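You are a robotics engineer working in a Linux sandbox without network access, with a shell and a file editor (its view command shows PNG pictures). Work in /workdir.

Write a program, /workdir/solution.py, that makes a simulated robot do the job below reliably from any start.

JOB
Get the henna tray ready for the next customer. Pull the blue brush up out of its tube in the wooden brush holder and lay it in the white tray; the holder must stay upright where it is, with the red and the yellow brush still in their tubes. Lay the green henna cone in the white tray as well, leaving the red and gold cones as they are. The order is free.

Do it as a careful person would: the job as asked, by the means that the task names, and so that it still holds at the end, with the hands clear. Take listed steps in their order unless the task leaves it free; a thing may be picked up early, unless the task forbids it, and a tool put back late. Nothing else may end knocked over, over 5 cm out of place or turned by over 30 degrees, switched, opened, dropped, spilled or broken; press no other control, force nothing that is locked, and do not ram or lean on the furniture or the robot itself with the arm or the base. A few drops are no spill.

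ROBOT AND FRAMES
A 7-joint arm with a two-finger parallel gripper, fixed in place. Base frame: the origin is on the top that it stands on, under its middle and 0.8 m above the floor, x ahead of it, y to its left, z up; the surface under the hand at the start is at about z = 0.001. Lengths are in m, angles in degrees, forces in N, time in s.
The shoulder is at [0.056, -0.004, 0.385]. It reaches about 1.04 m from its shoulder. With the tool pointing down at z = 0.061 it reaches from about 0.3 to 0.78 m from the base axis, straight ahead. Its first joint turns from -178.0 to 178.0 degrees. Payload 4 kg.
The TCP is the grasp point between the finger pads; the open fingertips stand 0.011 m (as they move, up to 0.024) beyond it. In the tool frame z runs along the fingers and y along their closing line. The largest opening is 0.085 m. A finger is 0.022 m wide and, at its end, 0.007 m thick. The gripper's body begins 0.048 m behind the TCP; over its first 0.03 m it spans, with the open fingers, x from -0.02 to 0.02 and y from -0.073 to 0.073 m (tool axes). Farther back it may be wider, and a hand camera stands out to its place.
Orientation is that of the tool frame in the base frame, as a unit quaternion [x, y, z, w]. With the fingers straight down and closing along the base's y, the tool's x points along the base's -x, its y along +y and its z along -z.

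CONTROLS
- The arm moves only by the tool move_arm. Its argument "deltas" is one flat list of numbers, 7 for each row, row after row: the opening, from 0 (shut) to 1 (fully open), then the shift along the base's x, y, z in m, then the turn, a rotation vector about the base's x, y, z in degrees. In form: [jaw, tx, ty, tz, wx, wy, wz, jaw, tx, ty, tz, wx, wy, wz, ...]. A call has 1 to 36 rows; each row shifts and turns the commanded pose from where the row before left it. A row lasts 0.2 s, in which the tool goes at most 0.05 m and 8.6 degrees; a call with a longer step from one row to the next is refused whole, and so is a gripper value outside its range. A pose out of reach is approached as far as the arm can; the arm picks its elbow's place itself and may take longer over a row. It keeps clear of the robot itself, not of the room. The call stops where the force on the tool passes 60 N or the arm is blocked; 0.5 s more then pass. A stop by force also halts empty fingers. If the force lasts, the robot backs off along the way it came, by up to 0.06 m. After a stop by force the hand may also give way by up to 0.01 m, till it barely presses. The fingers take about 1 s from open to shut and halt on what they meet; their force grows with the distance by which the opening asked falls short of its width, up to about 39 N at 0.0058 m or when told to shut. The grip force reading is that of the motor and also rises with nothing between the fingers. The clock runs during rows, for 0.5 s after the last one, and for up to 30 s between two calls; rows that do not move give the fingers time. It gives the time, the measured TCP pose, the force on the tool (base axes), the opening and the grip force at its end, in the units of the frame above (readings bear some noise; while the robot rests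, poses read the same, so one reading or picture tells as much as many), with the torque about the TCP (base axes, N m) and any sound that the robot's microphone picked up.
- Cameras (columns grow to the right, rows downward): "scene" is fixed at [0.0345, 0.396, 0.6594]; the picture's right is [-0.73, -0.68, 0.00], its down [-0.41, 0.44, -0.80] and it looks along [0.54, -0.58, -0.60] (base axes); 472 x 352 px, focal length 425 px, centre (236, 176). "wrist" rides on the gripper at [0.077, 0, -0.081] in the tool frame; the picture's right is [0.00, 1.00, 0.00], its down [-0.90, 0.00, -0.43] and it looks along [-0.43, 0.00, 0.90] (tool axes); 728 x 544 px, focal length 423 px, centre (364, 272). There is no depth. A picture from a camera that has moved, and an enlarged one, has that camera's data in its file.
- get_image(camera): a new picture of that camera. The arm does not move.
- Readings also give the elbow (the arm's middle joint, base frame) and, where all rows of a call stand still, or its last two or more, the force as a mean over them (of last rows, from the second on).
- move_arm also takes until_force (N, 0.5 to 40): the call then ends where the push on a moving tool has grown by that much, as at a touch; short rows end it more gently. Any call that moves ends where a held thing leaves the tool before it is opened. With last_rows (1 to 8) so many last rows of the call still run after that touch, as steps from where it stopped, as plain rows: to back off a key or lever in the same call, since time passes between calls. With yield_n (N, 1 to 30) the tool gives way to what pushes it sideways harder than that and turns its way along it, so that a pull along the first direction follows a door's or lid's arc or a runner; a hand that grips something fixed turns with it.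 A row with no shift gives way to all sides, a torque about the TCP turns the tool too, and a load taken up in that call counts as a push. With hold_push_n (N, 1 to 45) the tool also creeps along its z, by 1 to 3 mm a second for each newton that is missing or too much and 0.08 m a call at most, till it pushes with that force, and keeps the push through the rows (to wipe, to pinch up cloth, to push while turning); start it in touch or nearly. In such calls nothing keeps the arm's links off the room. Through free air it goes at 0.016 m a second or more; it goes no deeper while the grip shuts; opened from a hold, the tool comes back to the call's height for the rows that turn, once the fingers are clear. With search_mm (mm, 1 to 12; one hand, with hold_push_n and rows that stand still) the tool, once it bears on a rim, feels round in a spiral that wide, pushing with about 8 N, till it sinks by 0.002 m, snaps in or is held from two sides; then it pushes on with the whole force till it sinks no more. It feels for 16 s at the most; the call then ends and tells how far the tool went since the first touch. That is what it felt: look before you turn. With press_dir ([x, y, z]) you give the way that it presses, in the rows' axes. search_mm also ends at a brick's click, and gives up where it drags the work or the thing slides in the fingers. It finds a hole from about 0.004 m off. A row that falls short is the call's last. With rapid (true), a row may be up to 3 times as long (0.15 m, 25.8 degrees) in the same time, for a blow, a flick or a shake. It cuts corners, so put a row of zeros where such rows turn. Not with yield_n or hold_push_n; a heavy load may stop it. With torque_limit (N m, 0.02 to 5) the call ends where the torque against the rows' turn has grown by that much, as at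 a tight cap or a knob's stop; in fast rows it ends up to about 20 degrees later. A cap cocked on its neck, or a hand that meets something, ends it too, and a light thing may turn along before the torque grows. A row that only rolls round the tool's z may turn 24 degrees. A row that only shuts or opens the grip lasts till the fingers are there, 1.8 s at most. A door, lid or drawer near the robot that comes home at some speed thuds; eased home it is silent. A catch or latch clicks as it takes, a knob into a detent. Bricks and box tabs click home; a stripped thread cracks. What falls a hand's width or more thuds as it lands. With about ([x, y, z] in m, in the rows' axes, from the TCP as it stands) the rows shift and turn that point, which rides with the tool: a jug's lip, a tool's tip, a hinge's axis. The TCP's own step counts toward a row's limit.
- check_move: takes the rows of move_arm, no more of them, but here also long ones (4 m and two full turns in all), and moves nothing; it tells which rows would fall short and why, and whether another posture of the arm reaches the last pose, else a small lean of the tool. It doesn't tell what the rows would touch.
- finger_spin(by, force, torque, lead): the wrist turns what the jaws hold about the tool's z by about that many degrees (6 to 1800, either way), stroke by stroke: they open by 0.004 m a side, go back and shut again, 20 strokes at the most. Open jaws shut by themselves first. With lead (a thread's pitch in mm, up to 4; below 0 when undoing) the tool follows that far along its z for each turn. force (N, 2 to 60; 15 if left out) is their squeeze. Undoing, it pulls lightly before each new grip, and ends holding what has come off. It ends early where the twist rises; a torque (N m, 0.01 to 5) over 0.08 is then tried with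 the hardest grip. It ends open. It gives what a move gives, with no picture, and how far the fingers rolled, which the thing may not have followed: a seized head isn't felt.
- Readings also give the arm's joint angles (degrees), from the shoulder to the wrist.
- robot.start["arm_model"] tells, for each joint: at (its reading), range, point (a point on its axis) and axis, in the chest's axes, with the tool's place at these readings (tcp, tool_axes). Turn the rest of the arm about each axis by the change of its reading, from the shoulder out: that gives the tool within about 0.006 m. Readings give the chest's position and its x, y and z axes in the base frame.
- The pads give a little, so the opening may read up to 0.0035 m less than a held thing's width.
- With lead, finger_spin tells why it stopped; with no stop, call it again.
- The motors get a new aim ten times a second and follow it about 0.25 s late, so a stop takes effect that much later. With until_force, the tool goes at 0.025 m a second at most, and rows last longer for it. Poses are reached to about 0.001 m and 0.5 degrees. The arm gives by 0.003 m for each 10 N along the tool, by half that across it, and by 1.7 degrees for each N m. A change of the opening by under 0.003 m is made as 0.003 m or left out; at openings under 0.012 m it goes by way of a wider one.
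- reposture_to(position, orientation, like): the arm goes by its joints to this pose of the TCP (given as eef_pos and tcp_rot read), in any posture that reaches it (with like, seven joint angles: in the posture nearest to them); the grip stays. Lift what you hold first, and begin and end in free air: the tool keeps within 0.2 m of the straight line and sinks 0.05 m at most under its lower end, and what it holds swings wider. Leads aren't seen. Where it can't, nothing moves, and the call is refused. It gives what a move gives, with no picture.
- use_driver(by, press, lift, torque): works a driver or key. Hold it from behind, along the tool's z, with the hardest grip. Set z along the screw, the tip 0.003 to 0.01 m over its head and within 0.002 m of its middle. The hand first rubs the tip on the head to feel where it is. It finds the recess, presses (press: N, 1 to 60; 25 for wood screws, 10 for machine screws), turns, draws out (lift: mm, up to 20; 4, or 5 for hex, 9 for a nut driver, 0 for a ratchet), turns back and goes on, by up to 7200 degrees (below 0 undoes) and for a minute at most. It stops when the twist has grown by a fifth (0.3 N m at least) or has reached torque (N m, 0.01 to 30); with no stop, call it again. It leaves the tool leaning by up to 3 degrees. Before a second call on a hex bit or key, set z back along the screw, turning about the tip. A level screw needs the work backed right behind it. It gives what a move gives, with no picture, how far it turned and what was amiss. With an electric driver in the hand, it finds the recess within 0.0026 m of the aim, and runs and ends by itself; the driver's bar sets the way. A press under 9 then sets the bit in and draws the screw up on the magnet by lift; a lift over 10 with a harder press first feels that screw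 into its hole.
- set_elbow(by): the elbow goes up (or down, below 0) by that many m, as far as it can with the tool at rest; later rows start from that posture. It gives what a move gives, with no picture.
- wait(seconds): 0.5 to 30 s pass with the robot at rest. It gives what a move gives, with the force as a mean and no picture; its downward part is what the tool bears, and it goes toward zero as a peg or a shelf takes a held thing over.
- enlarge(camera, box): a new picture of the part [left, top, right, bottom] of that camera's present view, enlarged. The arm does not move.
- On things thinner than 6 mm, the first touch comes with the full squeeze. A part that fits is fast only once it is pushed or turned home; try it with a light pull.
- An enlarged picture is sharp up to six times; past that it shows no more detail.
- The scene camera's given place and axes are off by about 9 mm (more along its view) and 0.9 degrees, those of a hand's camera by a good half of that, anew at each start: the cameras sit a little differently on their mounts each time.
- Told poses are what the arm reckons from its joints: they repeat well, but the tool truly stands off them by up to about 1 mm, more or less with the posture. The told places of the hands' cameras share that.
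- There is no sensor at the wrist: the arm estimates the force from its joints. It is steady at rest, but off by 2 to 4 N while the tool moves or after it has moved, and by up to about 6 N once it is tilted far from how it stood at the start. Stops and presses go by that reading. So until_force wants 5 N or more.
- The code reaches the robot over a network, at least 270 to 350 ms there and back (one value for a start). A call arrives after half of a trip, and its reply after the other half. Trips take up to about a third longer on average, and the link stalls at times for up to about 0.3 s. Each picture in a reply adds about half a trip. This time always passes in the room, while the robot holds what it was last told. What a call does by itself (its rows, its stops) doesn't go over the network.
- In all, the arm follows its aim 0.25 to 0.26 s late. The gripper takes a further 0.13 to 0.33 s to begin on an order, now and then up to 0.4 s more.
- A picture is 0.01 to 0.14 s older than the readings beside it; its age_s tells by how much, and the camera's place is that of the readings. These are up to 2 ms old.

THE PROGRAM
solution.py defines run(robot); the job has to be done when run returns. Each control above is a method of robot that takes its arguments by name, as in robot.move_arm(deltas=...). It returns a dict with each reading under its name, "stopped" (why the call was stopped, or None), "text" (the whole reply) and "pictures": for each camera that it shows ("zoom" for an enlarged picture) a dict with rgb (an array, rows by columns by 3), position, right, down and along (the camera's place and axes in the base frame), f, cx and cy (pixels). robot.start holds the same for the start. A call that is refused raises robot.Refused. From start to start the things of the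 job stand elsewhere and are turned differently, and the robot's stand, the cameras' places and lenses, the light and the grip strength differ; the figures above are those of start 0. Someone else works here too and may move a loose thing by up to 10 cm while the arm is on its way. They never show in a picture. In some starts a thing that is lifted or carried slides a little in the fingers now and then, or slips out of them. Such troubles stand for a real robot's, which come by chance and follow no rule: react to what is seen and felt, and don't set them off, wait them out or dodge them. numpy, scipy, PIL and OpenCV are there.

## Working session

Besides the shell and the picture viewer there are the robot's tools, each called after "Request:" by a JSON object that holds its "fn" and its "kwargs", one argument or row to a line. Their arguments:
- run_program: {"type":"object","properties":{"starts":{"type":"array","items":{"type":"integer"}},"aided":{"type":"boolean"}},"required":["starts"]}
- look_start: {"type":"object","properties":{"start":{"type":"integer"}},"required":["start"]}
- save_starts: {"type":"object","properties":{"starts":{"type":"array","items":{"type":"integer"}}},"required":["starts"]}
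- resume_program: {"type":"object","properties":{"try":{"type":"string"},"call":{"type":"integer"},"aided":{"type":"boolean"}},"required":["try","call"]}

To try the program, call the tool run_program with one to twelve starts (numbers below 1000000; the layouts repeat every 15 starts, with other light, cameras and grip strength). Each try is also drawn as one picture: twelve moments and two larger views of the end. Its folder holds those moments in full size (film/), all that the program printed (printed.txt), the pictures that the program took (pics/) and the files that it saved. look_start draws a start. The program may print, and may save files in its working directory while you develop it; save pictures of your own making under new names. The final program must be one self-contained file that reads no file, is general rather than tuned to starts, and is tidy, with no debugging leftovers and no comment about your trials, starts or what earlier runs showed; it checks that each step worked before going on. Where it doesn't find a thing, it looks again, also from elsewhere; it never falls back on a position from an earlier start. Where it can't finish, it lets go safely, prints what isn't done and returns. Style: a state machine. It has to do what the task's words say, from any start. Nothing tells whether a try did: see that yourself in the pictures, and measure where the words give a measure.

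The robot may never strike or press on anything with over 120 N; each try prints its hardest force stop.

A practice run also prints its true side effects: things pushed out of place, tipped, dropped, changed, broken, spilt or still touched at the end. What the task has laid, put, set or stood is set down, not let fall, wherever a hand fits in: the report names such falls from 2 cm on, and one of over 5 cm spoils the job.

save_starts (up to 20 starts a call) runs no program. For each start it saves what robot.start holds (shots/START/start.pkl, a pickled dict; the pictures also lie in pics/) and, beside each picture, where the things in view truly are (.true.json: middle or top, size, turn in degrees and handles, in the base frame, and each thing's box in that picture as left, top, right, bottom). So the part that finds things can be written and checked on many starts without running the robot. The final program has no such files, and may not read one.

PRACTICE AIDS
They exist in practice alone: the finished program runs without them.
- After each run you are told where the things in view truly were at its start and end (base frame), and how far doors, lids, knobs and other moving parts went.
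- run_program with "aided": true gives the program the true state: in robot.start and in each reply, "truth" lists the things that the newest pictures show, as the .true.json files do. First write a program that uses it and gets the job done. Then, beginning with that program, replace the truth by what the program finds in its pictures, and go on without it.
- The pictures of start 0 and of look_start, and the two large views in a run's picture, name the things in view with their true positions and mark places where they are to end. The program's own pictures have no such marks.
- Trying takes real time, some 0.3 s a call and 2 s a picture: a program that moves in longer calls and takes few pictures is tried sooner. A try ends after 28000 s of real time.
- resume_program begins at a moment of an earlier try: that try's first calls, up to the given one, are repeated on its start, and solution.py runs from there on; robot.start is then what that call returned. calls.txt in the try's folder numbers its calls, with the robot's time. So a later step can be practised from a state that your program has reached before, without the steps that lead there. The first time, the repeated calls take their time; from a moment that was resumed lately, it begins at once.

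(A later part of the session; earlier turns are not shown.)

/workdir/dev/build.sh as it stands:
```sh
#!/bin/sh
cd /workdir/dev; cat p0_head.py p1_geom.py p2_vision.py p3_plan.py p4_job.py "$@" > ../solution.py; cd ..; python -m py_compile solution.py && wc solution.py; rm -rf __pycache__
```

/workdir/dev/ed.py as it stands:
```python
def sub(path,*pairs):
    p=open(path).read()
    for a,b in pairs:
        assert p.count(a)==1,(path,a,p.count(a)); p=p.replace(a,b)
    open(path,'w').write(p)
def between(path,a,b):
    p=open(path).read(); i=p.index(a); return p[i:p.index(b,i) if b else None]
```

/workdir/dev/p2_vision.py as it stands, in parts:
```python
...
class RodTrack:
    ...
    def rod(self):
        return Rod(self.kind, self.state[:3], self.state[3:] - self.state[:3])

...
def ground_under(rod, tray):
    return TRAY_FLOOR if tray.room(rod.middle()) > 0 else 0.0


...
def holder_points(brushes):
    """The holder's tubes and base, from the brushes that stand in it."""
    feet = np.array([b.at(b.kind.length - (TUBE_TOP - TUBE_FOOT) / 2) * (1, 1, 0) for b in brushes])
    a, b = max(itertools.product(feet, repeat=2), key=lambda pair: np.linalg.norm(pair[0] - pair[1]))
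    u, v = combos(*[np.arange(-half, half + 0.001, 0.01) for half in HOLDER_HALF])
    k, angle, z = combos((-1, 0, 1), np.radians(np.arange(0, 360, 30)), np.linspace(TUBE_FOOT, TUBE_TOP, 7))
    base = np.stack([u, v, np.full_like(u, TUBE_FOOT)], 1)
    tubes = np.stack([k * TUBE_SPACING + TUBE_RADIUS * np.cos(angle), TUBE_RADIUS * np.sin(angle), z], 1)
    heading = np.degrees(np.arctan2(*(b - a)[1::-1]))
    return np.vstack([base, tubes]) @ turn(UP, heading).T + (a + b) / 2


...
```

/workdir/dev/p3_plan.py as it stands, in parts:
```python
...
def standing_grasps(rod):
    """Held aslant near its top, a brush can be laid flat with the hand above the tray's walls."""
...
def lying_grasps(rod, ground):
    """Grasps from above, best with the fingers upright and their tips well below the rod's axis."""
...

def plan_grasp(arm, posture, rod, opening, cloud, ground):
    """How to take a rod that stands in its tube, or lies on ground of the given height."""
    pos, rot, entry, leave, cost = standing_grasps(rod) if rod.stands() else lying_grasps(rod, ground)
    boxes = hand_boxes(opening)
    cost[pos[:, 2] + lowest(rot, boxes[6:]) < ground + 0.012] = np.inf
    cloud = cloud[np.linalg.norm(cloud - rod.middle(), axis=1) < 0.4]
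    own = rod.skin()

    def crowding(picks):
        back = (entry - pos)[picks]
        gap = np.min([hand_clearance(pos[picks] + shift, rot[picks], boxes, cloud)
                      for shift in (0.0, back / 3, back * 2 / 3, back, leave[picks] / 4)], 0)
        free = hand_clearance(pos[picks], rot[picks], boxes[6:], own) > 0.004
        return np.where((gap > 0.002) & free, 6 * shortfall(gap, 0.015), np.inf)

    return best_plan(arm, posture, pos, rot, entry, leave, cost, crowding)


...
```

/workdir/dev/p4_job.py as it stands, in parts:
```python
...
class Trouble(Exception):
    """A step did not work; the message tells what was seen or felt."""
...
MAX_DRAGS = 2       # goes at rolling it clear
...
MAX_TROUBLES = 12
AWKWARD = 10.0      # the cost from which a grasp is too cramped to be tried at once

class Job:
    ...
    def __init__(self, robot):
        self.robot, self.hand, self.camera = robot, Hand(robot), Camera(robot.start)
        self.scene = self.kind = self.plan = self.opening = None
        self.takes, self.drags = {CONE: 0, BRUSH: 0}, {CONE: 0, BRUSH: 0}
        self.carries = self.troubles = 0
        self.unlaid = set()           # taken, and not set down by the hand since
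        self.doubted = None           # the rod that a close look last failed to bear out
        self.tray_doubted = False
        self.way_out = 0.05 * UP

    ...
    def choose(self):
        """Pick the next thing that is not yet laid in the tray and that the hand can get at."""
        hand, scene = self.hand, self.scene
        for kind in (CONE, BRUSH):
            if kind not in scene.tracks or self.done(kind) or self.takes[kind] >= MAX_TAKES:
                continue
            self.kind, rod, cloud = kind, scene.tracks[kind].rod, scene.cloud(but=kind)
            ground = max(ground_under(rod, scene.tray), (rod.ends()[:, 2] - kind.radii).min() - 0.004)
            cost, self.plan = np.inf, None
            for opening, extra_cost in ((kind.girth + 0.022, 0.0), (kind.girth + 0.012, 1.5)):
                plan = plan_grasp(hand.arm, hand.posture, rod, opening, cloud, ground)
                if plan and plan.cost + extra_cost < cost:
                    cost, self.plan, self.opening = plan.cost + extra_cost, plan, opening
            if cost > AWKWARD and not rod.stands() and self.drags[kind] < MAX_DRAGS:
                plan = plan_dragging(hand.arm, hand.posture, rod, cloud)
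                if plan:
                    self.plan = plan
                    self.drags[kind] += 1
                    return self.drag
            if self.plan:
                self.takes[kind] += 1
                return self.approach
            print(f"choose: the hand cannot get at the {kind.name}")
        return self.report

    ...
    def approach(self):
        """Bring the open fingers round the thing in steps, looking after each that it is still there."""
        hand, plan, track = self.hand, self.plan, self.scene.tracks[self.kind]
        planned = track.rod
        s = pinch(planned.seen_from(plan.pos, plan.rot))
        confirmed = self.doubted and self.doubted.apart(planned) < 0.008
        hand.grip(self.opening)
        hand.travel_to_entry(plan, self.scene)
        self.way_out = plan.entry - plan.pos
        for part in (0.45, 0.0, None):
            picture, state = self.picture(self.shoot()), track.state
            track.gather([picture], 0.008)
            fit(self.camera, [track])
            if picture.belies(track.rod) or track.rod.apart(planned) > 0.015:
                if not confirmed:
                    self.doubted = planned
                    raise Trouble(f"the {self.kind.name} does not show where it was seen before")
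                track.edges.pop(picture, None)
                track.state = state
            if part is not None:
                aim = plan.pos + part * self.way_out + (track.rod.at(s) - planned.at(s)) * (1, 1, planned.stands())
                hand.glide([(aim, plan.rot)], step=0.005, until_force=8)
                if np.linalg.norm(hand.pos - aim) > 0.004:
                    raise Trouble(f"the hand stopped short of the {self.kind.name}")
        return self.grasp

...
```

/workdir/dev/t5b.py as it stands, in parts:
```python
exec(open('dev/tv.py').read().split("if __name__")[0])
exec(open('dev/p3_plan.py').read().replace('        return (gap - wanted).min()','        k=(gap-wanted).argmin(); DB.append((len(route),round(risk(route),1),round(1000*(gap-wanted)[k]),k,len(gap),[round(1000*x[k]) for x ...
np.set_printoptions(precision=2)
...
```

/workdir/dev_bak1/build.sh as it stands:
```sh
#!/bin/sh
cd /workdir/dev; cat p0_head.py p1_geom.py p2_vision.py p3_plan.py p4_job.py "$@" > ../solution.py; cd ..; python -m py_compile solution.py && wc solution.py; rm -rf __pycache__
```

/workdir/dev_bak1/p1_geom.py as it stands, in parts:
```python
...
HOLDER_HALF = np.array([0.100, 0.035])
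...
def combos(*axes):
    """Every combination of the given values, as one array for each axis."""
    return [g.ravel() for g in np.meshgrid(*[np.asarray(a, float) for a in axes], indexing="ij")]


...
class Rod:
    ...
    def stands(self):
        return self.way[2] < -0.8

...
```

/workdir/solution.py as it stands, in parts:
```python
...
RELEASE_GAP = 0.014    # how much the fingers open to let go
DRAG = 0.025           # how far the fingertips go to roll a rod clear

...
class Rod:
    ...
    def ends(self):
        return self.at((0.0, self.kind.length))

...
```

View /workdir/dev/sheet.png

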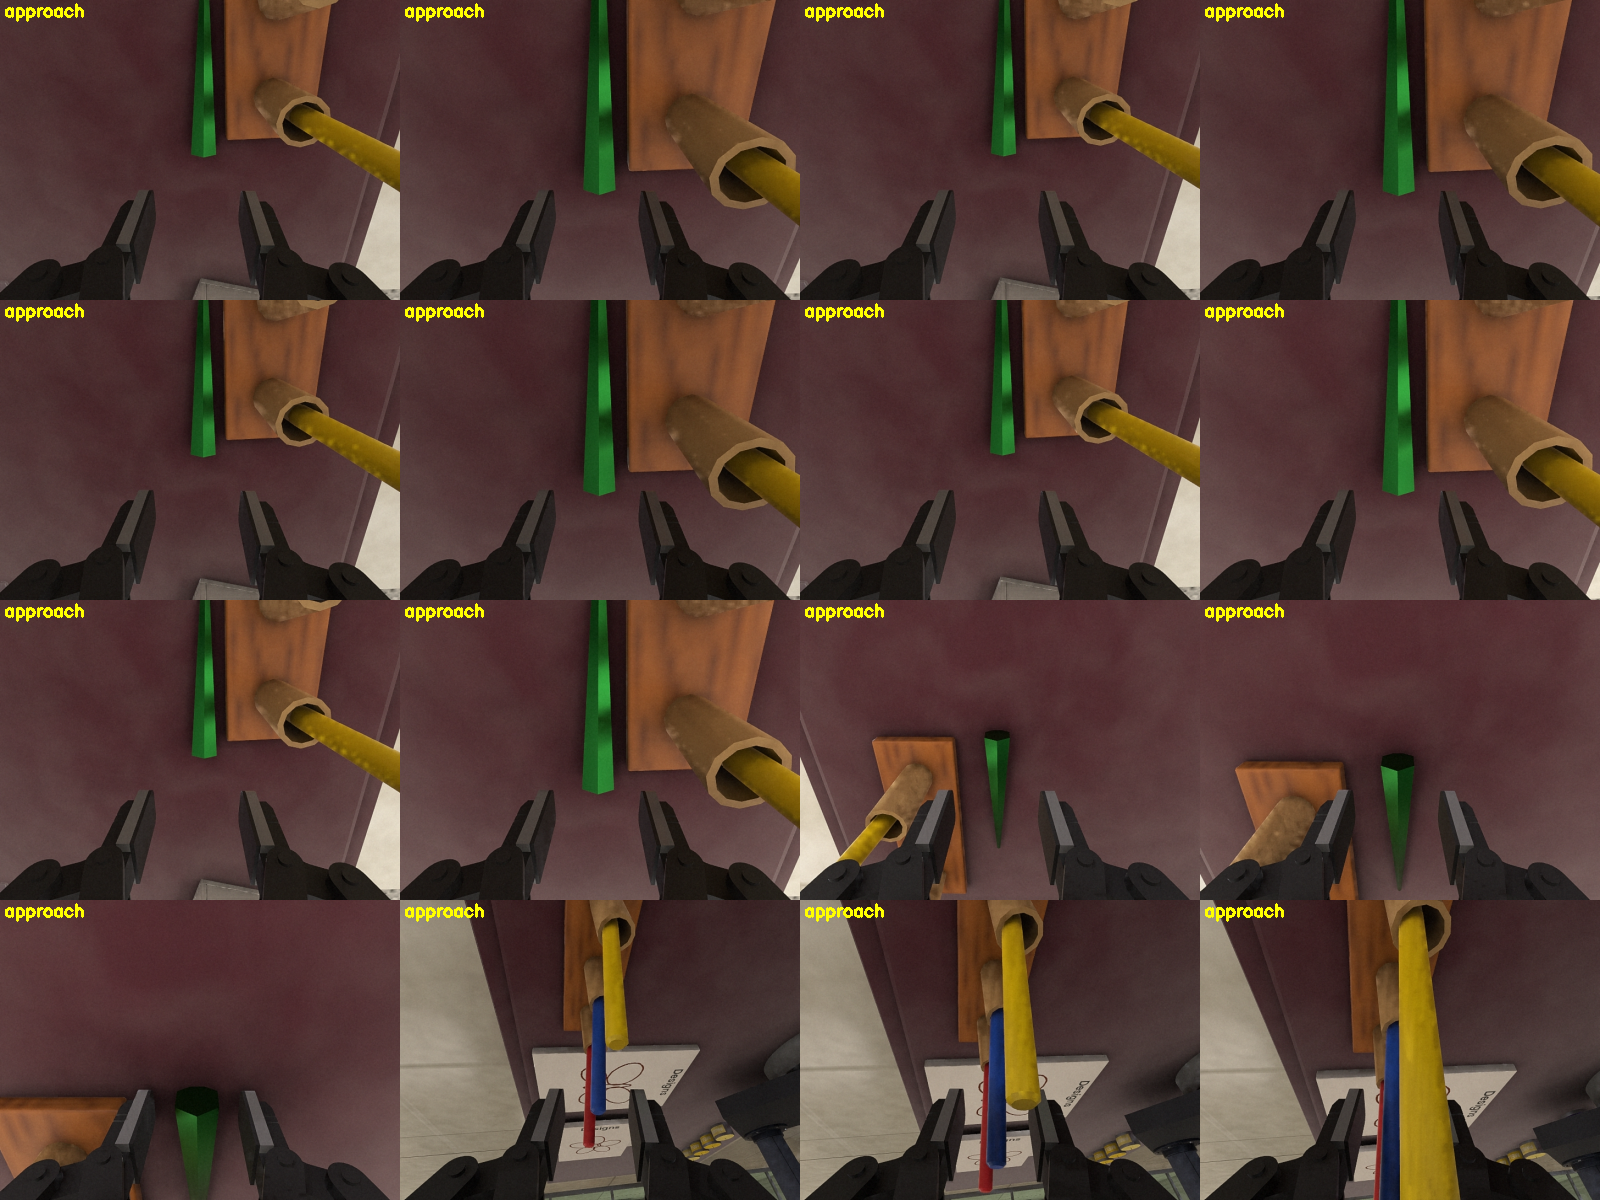

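```bash
cd /workdir; python - <<'EOF'
exec(open('dev/ed.py').read())
sub('dev/p1_geom.py',("DRAG = 0.025           #","DRAG = 0.03            #"))
sub('dev/p2_vision.py',('''    """The holder's tubes and base, from the brushes that stand in it."""''','''    """The holder's tubes and, with a margin, its base, from the brushes that stand in it."""'''),
("u, v = combos(*[np.arange(-half, half + 0.001, 0.01) for half in HOLDER_HALF])","u, v = combos(*[np.linspace(-half, half, int(half / 0.004)) for half in HOLDER_HALF + 0.004])"))
sub('dev/p3_plan.py',('''def plan_grasp(arm, posture, rod, opening, cloud, ground):
    """How to take a rod that stands in its tube, or lies on ground of the given height."""
    pos, rot, entry, leave, cost = standing_grasps(rod) if rod.stands() else lying_grasps(rod, ground)
''','''def plan_grasp(arm, posture, rod, opening, cloud, ground, blocked):
    """How to take a rod that stands in its tube or lies at the ground's height, unlike the blocked plans."""
    pos, rot, entry, leave, cost = standing_grasps(rod) if rod.stands() else lying_grasps(rod, ground)
    for plan in blocked:
        alike = (np.abs((rot * plan.rot).sum(1)) > 0.93).all(1)
        cost += 6 * (alike & (np.linalg.norm(pos - plan.pos, axis=1) < 0.025))
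'''))
P='dev/p4_job.py'
sub(P,("opening, cloud, ground)","opening, cloud, ground, self.blocked)"),
("AWKWARD = 10.0      #","AWKWARD = 4.5       #"),
("        self.doubted = None           #","        self.blocked = []             # grasps on the way to which the hand met something\n        self.doubted = None           #"),
('''> 0.004:
                    raise Trouble(f"the hand stopped''','''> 0.004:
                    self.blocked.append(plan)
                    raise Trouble(f"the hand stopped'''))
EOF
dev/build.sh p5_dev.py; cat dev/mc.py; cat dev/truthworld.py
```

```text
 1459  8720 71927 solution.py
import sys,time,json,pickle
for f in ('p1_geom','p2_vision','p3_plan','truthworld'): exec(open(f'dev/{f}.py').read())
from multiprocessing import Pool
Q0=np.array([12,10,-16,87,-1,71,28.])
if len(sys.argv)>1: CONE.holds=eval(sys.argv[1])
def one(s):
    rng=np.random.default_rng(s)
    arm=Arm(pickle.load(open(f'shots/{s}/start.pkl','rb')))
    W=truth_world(json.load(open(f'shots/{s}/pics/000_scene.true.json'))['things'])
    cl=np.vstack([W['cloud'],W['brush'].skin(),foot_points()]); tree=cKDTree(cl*(1,1,0)); res=[]
    while len(res)<16:
        a=rng.uniform(0,360); d=rng.uniform(.04,.1); c=W['cone']; R=turn(UP,rng.uniform(-15,15))
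        r=Rod(CONE,c.middle()+R@(c.head-c.middle())+d*turn(UP,a)[:,0],R@c.way); b,rad=r.beads()
        gap=(tree.query(b*(1,1,0))[0]-rad).min()
        if gap<0.003 or W['tray'].room(b).max()>0: continue
        best=(99,0,0,0)
        for play,ex in ((0.022,0),(0.012,1.5)):
            g=plan_grasp(arm,Q0,r,CONE.girth+play,cl,0.0)
            if g: best=min(best,(g.cost+ex,play,pinch(r.seen_from(g.pos,g.rot)),np.degrees(np.arccos(-g.rot[2,2]))))
            if best[0]<1.5: break
        res.append((s,gap,*best))
    return res
with Pool(2) as p: R=np.array(sum(p.map(one,range(15)),[]))
np.set_printoptions(precision=3,suppress=True)
print('n',len(R),'cost>4',(R[:,2]>4).sum(),'>8',(R[:,2]>8).sum(),'>12',(R[:,2]>12).sum(),'none',(R[:,2]>98).sum()); print(R[R[:,2]>7])


def truth_world(things):
    W={'cloud':[], 'cones':[]}
    T={}
    for t in things:
        if t['name']=='henna cone': W['cones'].append(t)
        else: T.setdefault(t['name'],t)
    tt=T['henna cone tray']; c=tt.get('top',tt.get('centre')); W['tray']=Tray(c[0],c[1],tt['yaw'])
    st=T['brush stand']; sR=turn(UP,st['yaw']); sc=np.array(st['centre'])*[1,1,0]
    def brush(t):
        c=np.array(t['centre']); d=-(sR[:,1]*np.sin(np.radians(7))+UP*np.cos(np.radians(7)))
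        return Rod(BRUSH,c-0.085*d,d)
    W['brush']=brush(T['blue dye brush'])
    cl=[brush(T[n]).skin() for n in ('red dye brush','yellow dye brush')]
    x,y=combos(np.arange(-.1,.101,.01),np.arange(-.035,.036,.01)); cl.append(np.stack([x,y,0*x+0.012],1)@sR.T+sc)
    k,a,z=combos((-.065,0,.065),np.radians(np.arange(0,360,40)),np.arange(.015,.076,.01)); cl.append(np.stack([k+.014*np.cos(a),.014*np.sin(a),z],1)@sR.T+sc)
    def cone(t):
        d=-turn(UP,t['yaw'])[:,1]; c=np.array(t['centre']); z0=t['foot_top_z'][0]
        h=c-0.07*d; h[2]=z0+0.0104; return Rod(CONE,h,d-UP*0.0645)
    cones=[cone(t) for t in W['cones']]
    W['cone']=cones[0]
    if len(cones)<3:
        cones+= [Rod(CONE,W['tray'].to_base(np.array([u,0.07,0.016])),-W['tray'].rot[:,1]) for u in (-0.104,-0.135)]
    cl+=[c.skin() for c in cones[1:]]
    if 'price stand' in T:
        t=T['price stand']; x,z=combos(np.arange(-.07,.071,.01),np.arange(0,.101,.01)); cl.append(np.stack([x,0*x,z],1)@turn(UP,t['yaw']).T+np.array(t['centre'])*[1,1,0])
    cl.append(W['tray'].walls())
    W['cloud']=thin_out(np.vstack(cl),0.005)
    return W
```

```bash
cd /workdir; python - <<'EOF'
exec(open('dev/ed.py').read())
P='dev/p4_job.py'
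sub(P,('''            ground = max(ground_under(rod, scene.tray), (rod.ends()[:, 2] - kind.radii).min() - 0.004)
''','''            floor, underside = ground_under(rod, scene.tray), rod.ends()[:, 2] - kind.radii
            ground, lies_flat = max(floor, underside.min() - 0.004), underside.max() < floor + 0.007
'''),
("            if cost > AWKWARD and not rod.stands() and self.drags[kind] < MAX_DRAGS:","            if cost > AWKWARD and lies_flat and self.drags[kind] < MAX_DRAGS:"))
EOF
dev/build.sh p5_dev.py
```

```text
 1460  8730 72010 solution.py
```

Request:
{"fn": "run_program", "kwargs": {
  "starts": [3,4,6,8,9,10,12,13,14],
  "aided": true
}}

```text
start 3: the program ran to its end; ended at 141 s after 62 calls; force stops 0; side effects: none; picture: runs/016_start3/film.png
truly, at the start (base frame, m): blue dye brush middle [0.34, 0.185, 0.097], turned -45.0 degrees; henna cone tray top [0.663, -0.095, 0.006], turned 78.0 degrees; henna cone middle [0.488, 0.166, 0.01], turned 65.0 degrees; red dye brush middle [0.294, 0.231, 0.097], turned -45.0 degrees; yellow dye brush middle [0.386, 0.139, 0.097], turned -45.0 degrees; brush stand middle [0.335, 0.18, 0.037], turned -45.0 degrees; henna cone middle [0.643, -0.196, 0.016], turned 77.0 degrees; henna cone middle [0.636, -0.227, 0.016], turned 79.0 degrees; henna cone tray middle [0.663, -0.095, 0.015], turned 78.0 degrees; price stand middle [0.342, -0.308, 0.05], turned 135.0 degrees
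truly, at the end (base frame, m): blue dye brush middle [0.689, -0.072, 0.011], turned -12.0 degrees; henna cone tray top [0.663, -0.095, 0.006], turned 78.0 degrees; henna cone middle [0.633, -0.056, 0.016], turned -11.0 degrees; red dye brush middle [0.294, 0.231, 0.097], turned -45.0 degrees; yellow dye brush middle [0.386, 0.139, 0.097], turned -45.0 degrees; brush stand middle [0.335, 0.18, 0.037], turned -45.0 degrees
Done: the green cone and the blue brush lie in the tray.

start 4: the program ran to its end; ended at 178 s after 76 calls; force stops 0; side effects: none; picture: runs/016_start4/film.png
truly, at the start (base frame, m): blue dye brush middle [0.482, 0.137, 0.097], turned -45.0 degrees; henna cone tray top [0.668, -0.174, 0.006], turned -139.0 degrees; henna cone middle [0.589, 0.128, 0.01], turned -148.0 degrees; red dye brush middle [0.436, 0.183, 0.097], turned -45.0 degrees; yellow dye brush middle [0.528, 0.091, 0.097], turned -45.0 degrees; brush stand middle [0.477, 0.132, 0.037], turned -45.0 degrees; henna cone tray middle [0.668, -0.174, 0.015], turned -139.0 degrees; henna cone middle [0.745, -0.105, 0.016], turned -140.0 degrees; henna cone middle [0.769, -0.085, 0.016], turned -138.0 degrees; price stand middle [0.484, -0.356, 0.05], turned 135.0 degrees
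truly, at the end (base frame, m): blue dye brush middle [0.629, -0.179, 0.011], turned 131.0 degrees; henna cone tray top [0.668, -0.174, 0.006], turned -139.0 degrees; henna cone middle [0.652, -0.232, 0.016], turned 131.0 degrees; red dye brush middle [0.436, 0.183, 0.097], turned -45.0 degrees; yellow dye brush middle [0.528, 0.091, 0.097], turned -45.0 degrees; brush stand middle [0.477, 0.131, 0.037], turned -45.0 degrees
approach: the green cone does not show where it was seen before
Done: the green cone and the blue brush lie in the tray.

start 6: the program ran to its end; ended at 141 s after 64 calls; force stops 0; side effects: none; picture: runs/016_start6/film.png
truly, at the start (base frame, m): blue dye brush middle [0.455, 0.163, 0.097], turned -45.0 degrees; henna cone tray top [0.69, -0.119, 0.006], turned 36.0 degrees; henna cone middle [0.412, -0.045, 0.01], turned -145.0 degrees; red dye brush middle [0.41, 0.209, 0.097], turned -45.0 degrees; yellow dye brush middle [0.501, 0.117, 0.097], turned -45.0 degrees; brush stand middle [0.45, 0.158, 0.037], turned -45.0 degrees; henna cone middle [0.607, -0.18, 0.016], turned 35.0 degrees; henna cone middle [0.581, -0.198, 0.016], turned 37.0 degrees; henna cone tray middle [0.69, -0.119, 0.015], turned 36.0 degrees; price stand middle [0.458, -0.33, 0.05], turned 135.0 degrees
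truly, at the end (base frame, m): blue dye brush middle [0.723, -0.123, 0.011], turned -49.0 degrees; henna cone tray top [0.69, -0.119, 0.006], turned 36.0 degrees; henna cone middle [0.692, -0.072, 0.016], turned -54.0 degrees; red dye brush middle [0.409, 0.209, 0.097], turned -45.0 degrees; yellow dye brush middle [0.501, 0.117, 0.097], turned -45.0 degrees; brush stand middle [0.45, 0.158, 0.037], turned -45.0 degrees
Done: the green cone and the blue brush lie in the tray.

start 8: the program ran to its end; ended at 136 s after 64 calls; force stops 0; side effects: none; picture: runs/016_start8/film.png
truly, at the start (base frame, m): blue dye brush middle [0.349, 0.123, 0.097], turned -45.0 degrees; henna cone tray top [0.756, -0.186, 0.006], turned 67.0 degrees; henna cone middle [0.443, -0.062, 0.01], turned 161.0 degrees; red dye brush middle [0.303, 0.169, 0.097], turned -45.0 degrees; yellow dye brush middle [0.395, 0.077, 0.097], turned -45.0 degrees; brush stand middle [0.344, 0.117, 0.037], turned -45.0 degrees; butterfly design book middle [0.124, 0.252, 0.007], turned 136.0 degrees
truly, at the end (base frame, m): blue dye brush middle [0.804, -0.158, 0.011], turned -38.0 degrees; henna cone tray top [0.756, -0.186, 0.006], turned 67.0 degrees; henna cone middle [0.736, -0.14, 0.016], turned 157.0 degrees; red dye brush middle [0.303, 0.169, 0.097], turned -45.0 degrees; yellow dye brush middle [0.395, 0.077, 0.097], turned -45.0 degrees; brush stand middle [0.344, 0.117, 0.037], turned -45.0 degrees
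Done: the green cone and the blue brush lie in the tray.

start 9: the program ran to its end; ended at 171 s after 76 calls; force stops 0; side effects: none; picture: runs/016_start9/film.png
truly, at the start (base frame, m): blue dye brush middle [0.363, 0.137, 0.097], turned -45.0 degrees; henna cone tray top [0.701, -0.235, 0.006], turned 102.0 degrees; henna cone middle [0.528, 0.14, 0.01], turned -132.0 degrees; red dye brush middle [0.317, 0.183, 0.097], turned -45.0 degrees; yellow dye brush middle [0.409, 0.091, 0.097], turned -45.0 degrees; brush stand middle [0.358, 0.132, 0.037], turned -45.0 degrees
truly, at the end (base frame, m): blue dye brush middle [0.726, -0.185, 0.011], turned -153.0 degrees; henna cone tray top [0.701, -0.235, 0.006], turned 102.0 degrees; henna cone middle [0.655, -0.201, 0.016], turned -168.0 degrees; red dye brush middle [0.317, 0.183, 0.097], turned -45.0 degrees; yellow dye brush middle [0.409, 0.091, 0.097], turned -45.0 degrees; brush stand middle [0.358, 0.132, 0.037], turned -45.0 degrees
approach: the green cone does not show where it was seen before
Done: the green cone and the blue brush lie in the tray.

start 10: the program ran to its end; ended at 235 s after 107 calls; force stops 0; side effects: none; picture: runs/016_start10/film.png
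truly, at the start (base frame, m): blue dye brush middle [0.349, 0.123, 0.097], turned -45.0 degrees; henna cone tray top [0.575, -0.226, 0.006], turned 135.0 degrees; henna cone middle [0.416, 0.228, 0.01], turned 40.0 degrees; red dye brush middle [0.303, 0.169, 0.097], turned -45.0 degrees; yellow dye brush middle [0.395, 0.077, 0.097], turned -45.0 degrees; brush stand middle [0.344, 0.118, 0.037], turned -45.0 degrees; butterfly design book middle [0.125, 0.252, 0.007], turned 136.0 degrees
truly, at the end (base frame, m): blue dye brush middle [0.517, -0.218, 0.011], turned 30.0 degrees; henna cone tray top [0.575, -0.226, 0.006], turned 135.0 degrees; henna cone middle [0.578, -0.183, 0.014], turned 39.0 degrees; red dye brush middle [0.304, 0.169, 0.097], turned -45.0 degrees; yellow dye brush middle [0.395, 0.077, 0.097], turned -45.0 degrees; brush stand middle [0.344, 0.118, 0.037], turned -45.0 degrees
lower: the green cone slipped out of the fingers
carry: the blue brush slipped out of the fingers
Done: the green cone and the blue brush lie in the tray.

start 12: the program ran to its end; ended at 139 s after 64 calls; force stops 0; side effects: none; picture: runs/016_start12/film.png
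truly, at the start (base frame, m): blue dye brush middle [0.344, 0.274, 0.097], turned -45.0 degrees; henna cone tray top [0.694, -0.178, 0.006], turned -99.0 degrees; henna cone middle [0.373, 0.041, 0.01], turned 140.0 degrees; red dye brush middle [0.298, 0.32, 0.097], turned -45.0 degrees; yellow dye brush middle [0.39, 0.228, 0.097], turned -45.0 degrees; brush stand middle [0.339, 0.269, 0.037], turned -45.0 degrees; henna cone middle [0.716, -0.045, 0.016], turned -98.0 degrees; henna cone middle [0.71, -0.076, 0.016], turned -100.0 degrees; henna cone tray middle [0.694, -0.178, 0.015], turned -99.0 degrees; price stand middle [0.347, -0.219, 0.05], turned 135.0 degrees
truly, at the end (base frame, m): blue dye brush middle [0.716, -0.215, 0.011], turned 155.0 degrees; henna cone tray top [0.694, -0.178, 0.006], turned -99.0 degrees; henna cone middle [0.655, -0.199, 0.016], turned -9.0 degrees; red dye brush middle [0.298, 0.32, 0.097], turned -45.0 degrees; yellow dye brush middle [0.39, 0.228, 0.097], turned -45.0 degrees; brush stand middle [0.339, 0.269, 0.037], turned -45.0 degrees
Done: the green cone and the blue brush lie in the tray.

start 13: the program ran to its end; ended at 190 s after 87 calls; force stops 0; side effects: none; picture: runs/016_start13/film.png
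truly, at the start (base frame, m): blue dye brush middle [0.361, 0.258, 0.097], turned -45.0 degrees; henna cone tray top [0.708, -0.172, 0.006], turned -99.0 degrees; henna cone middle [0.423, 0.01, 0.01], turned 12.0 degrees; red dye brush middle [0.315, 0.304, 0.097], turned -45.0 degrees; yellow dye brush middle [0.407, 0.212, 0.097], turned -45.0 degrees; brush stand middle [0.356, 0.253, 0.037], turned -45.0 degrees; henna cone middle [0.729, -0.038, 0.016], turned -98.0 degrees; henna cone middle [0.723, -0.069, 0.016], turned -100.0 degrees; henna cone tray middle [0.708, -0.172, 0.015], turned -99.0 degrees; price stand middle [0.363, -0.235, 0.05], turned 135.0 degrees
truly, at the end (base frame, m): blue dye brush middle [0.734, -0.217, 0.011], turned -170.0 degrees; henna cone tray top [0.708, -0.172, 0.006], turned -99.0 degrees; henna cone middle [0.665, -0.197, 0.007], turned 171.0 degrees; red dye brush middle [0.315, 0.304, 0.097], turned -45.0 degrees; yellow dye brush middle [0.407, 0.212, 0.097], turned -45.0 degrees; brush stand middle [0.356, 0.253, 0.037], turned -45.0 degrees
lower: the green cone slipped out of the fingers
Done: the green cone and the blue brush lie in the tray.

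start 14: the program ran to its end; ended at 192 s after 86 calls; force stops 0; side effects: none; picture: runs/016_start14/film.png
truly, at the start (base frame, m): blue dye brush middle [0.254, 0.294, 0.097], turned -45.0 degrees; henna cone tray top [0.621, -0.133, 0.006], turned 177.0 degrees; henna cone middle [0.339, 0.122, 0.01], turned 75.0 degrees; red dye brush middle [0.208, 0.34, 0.097], turned -45.0 degrees; yellow dye brush middle [0.3, 0.248, 0.097], turned -45.0 degrees; brush stand middle [0.249, 0.289, 0.037], turned -45.0 degrees; price stand middle [0.256, -0.199, 0.05], turned 135.0 degrees; henna cone tray middle [0.621, -0.133, 0.015], turned 177.0 degrees
truly, at the end (base frame, m): blue dye brush middle [0.592, -0.096, 0.011], turned 83.0 degrees; henna cone tray top [0.621, -0.133, 0.006], turned 177.0 degrees; henna cone middle [0.595, -0.17, 0.016], turned -95.0 degrees; red dye brush middle [0.208, 0.34, 0.097], turned -45.0 degrees; yellow dye brush middle [0.3, 0.248, 0.097], turned -45.0 degrees; brush stand middle [0.249, 0.289, 0.037], turned -45.0 degrees
carry: the blue brush slipped out of the fingers
Done: the green cone and the blue brush lie in the tray.
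```

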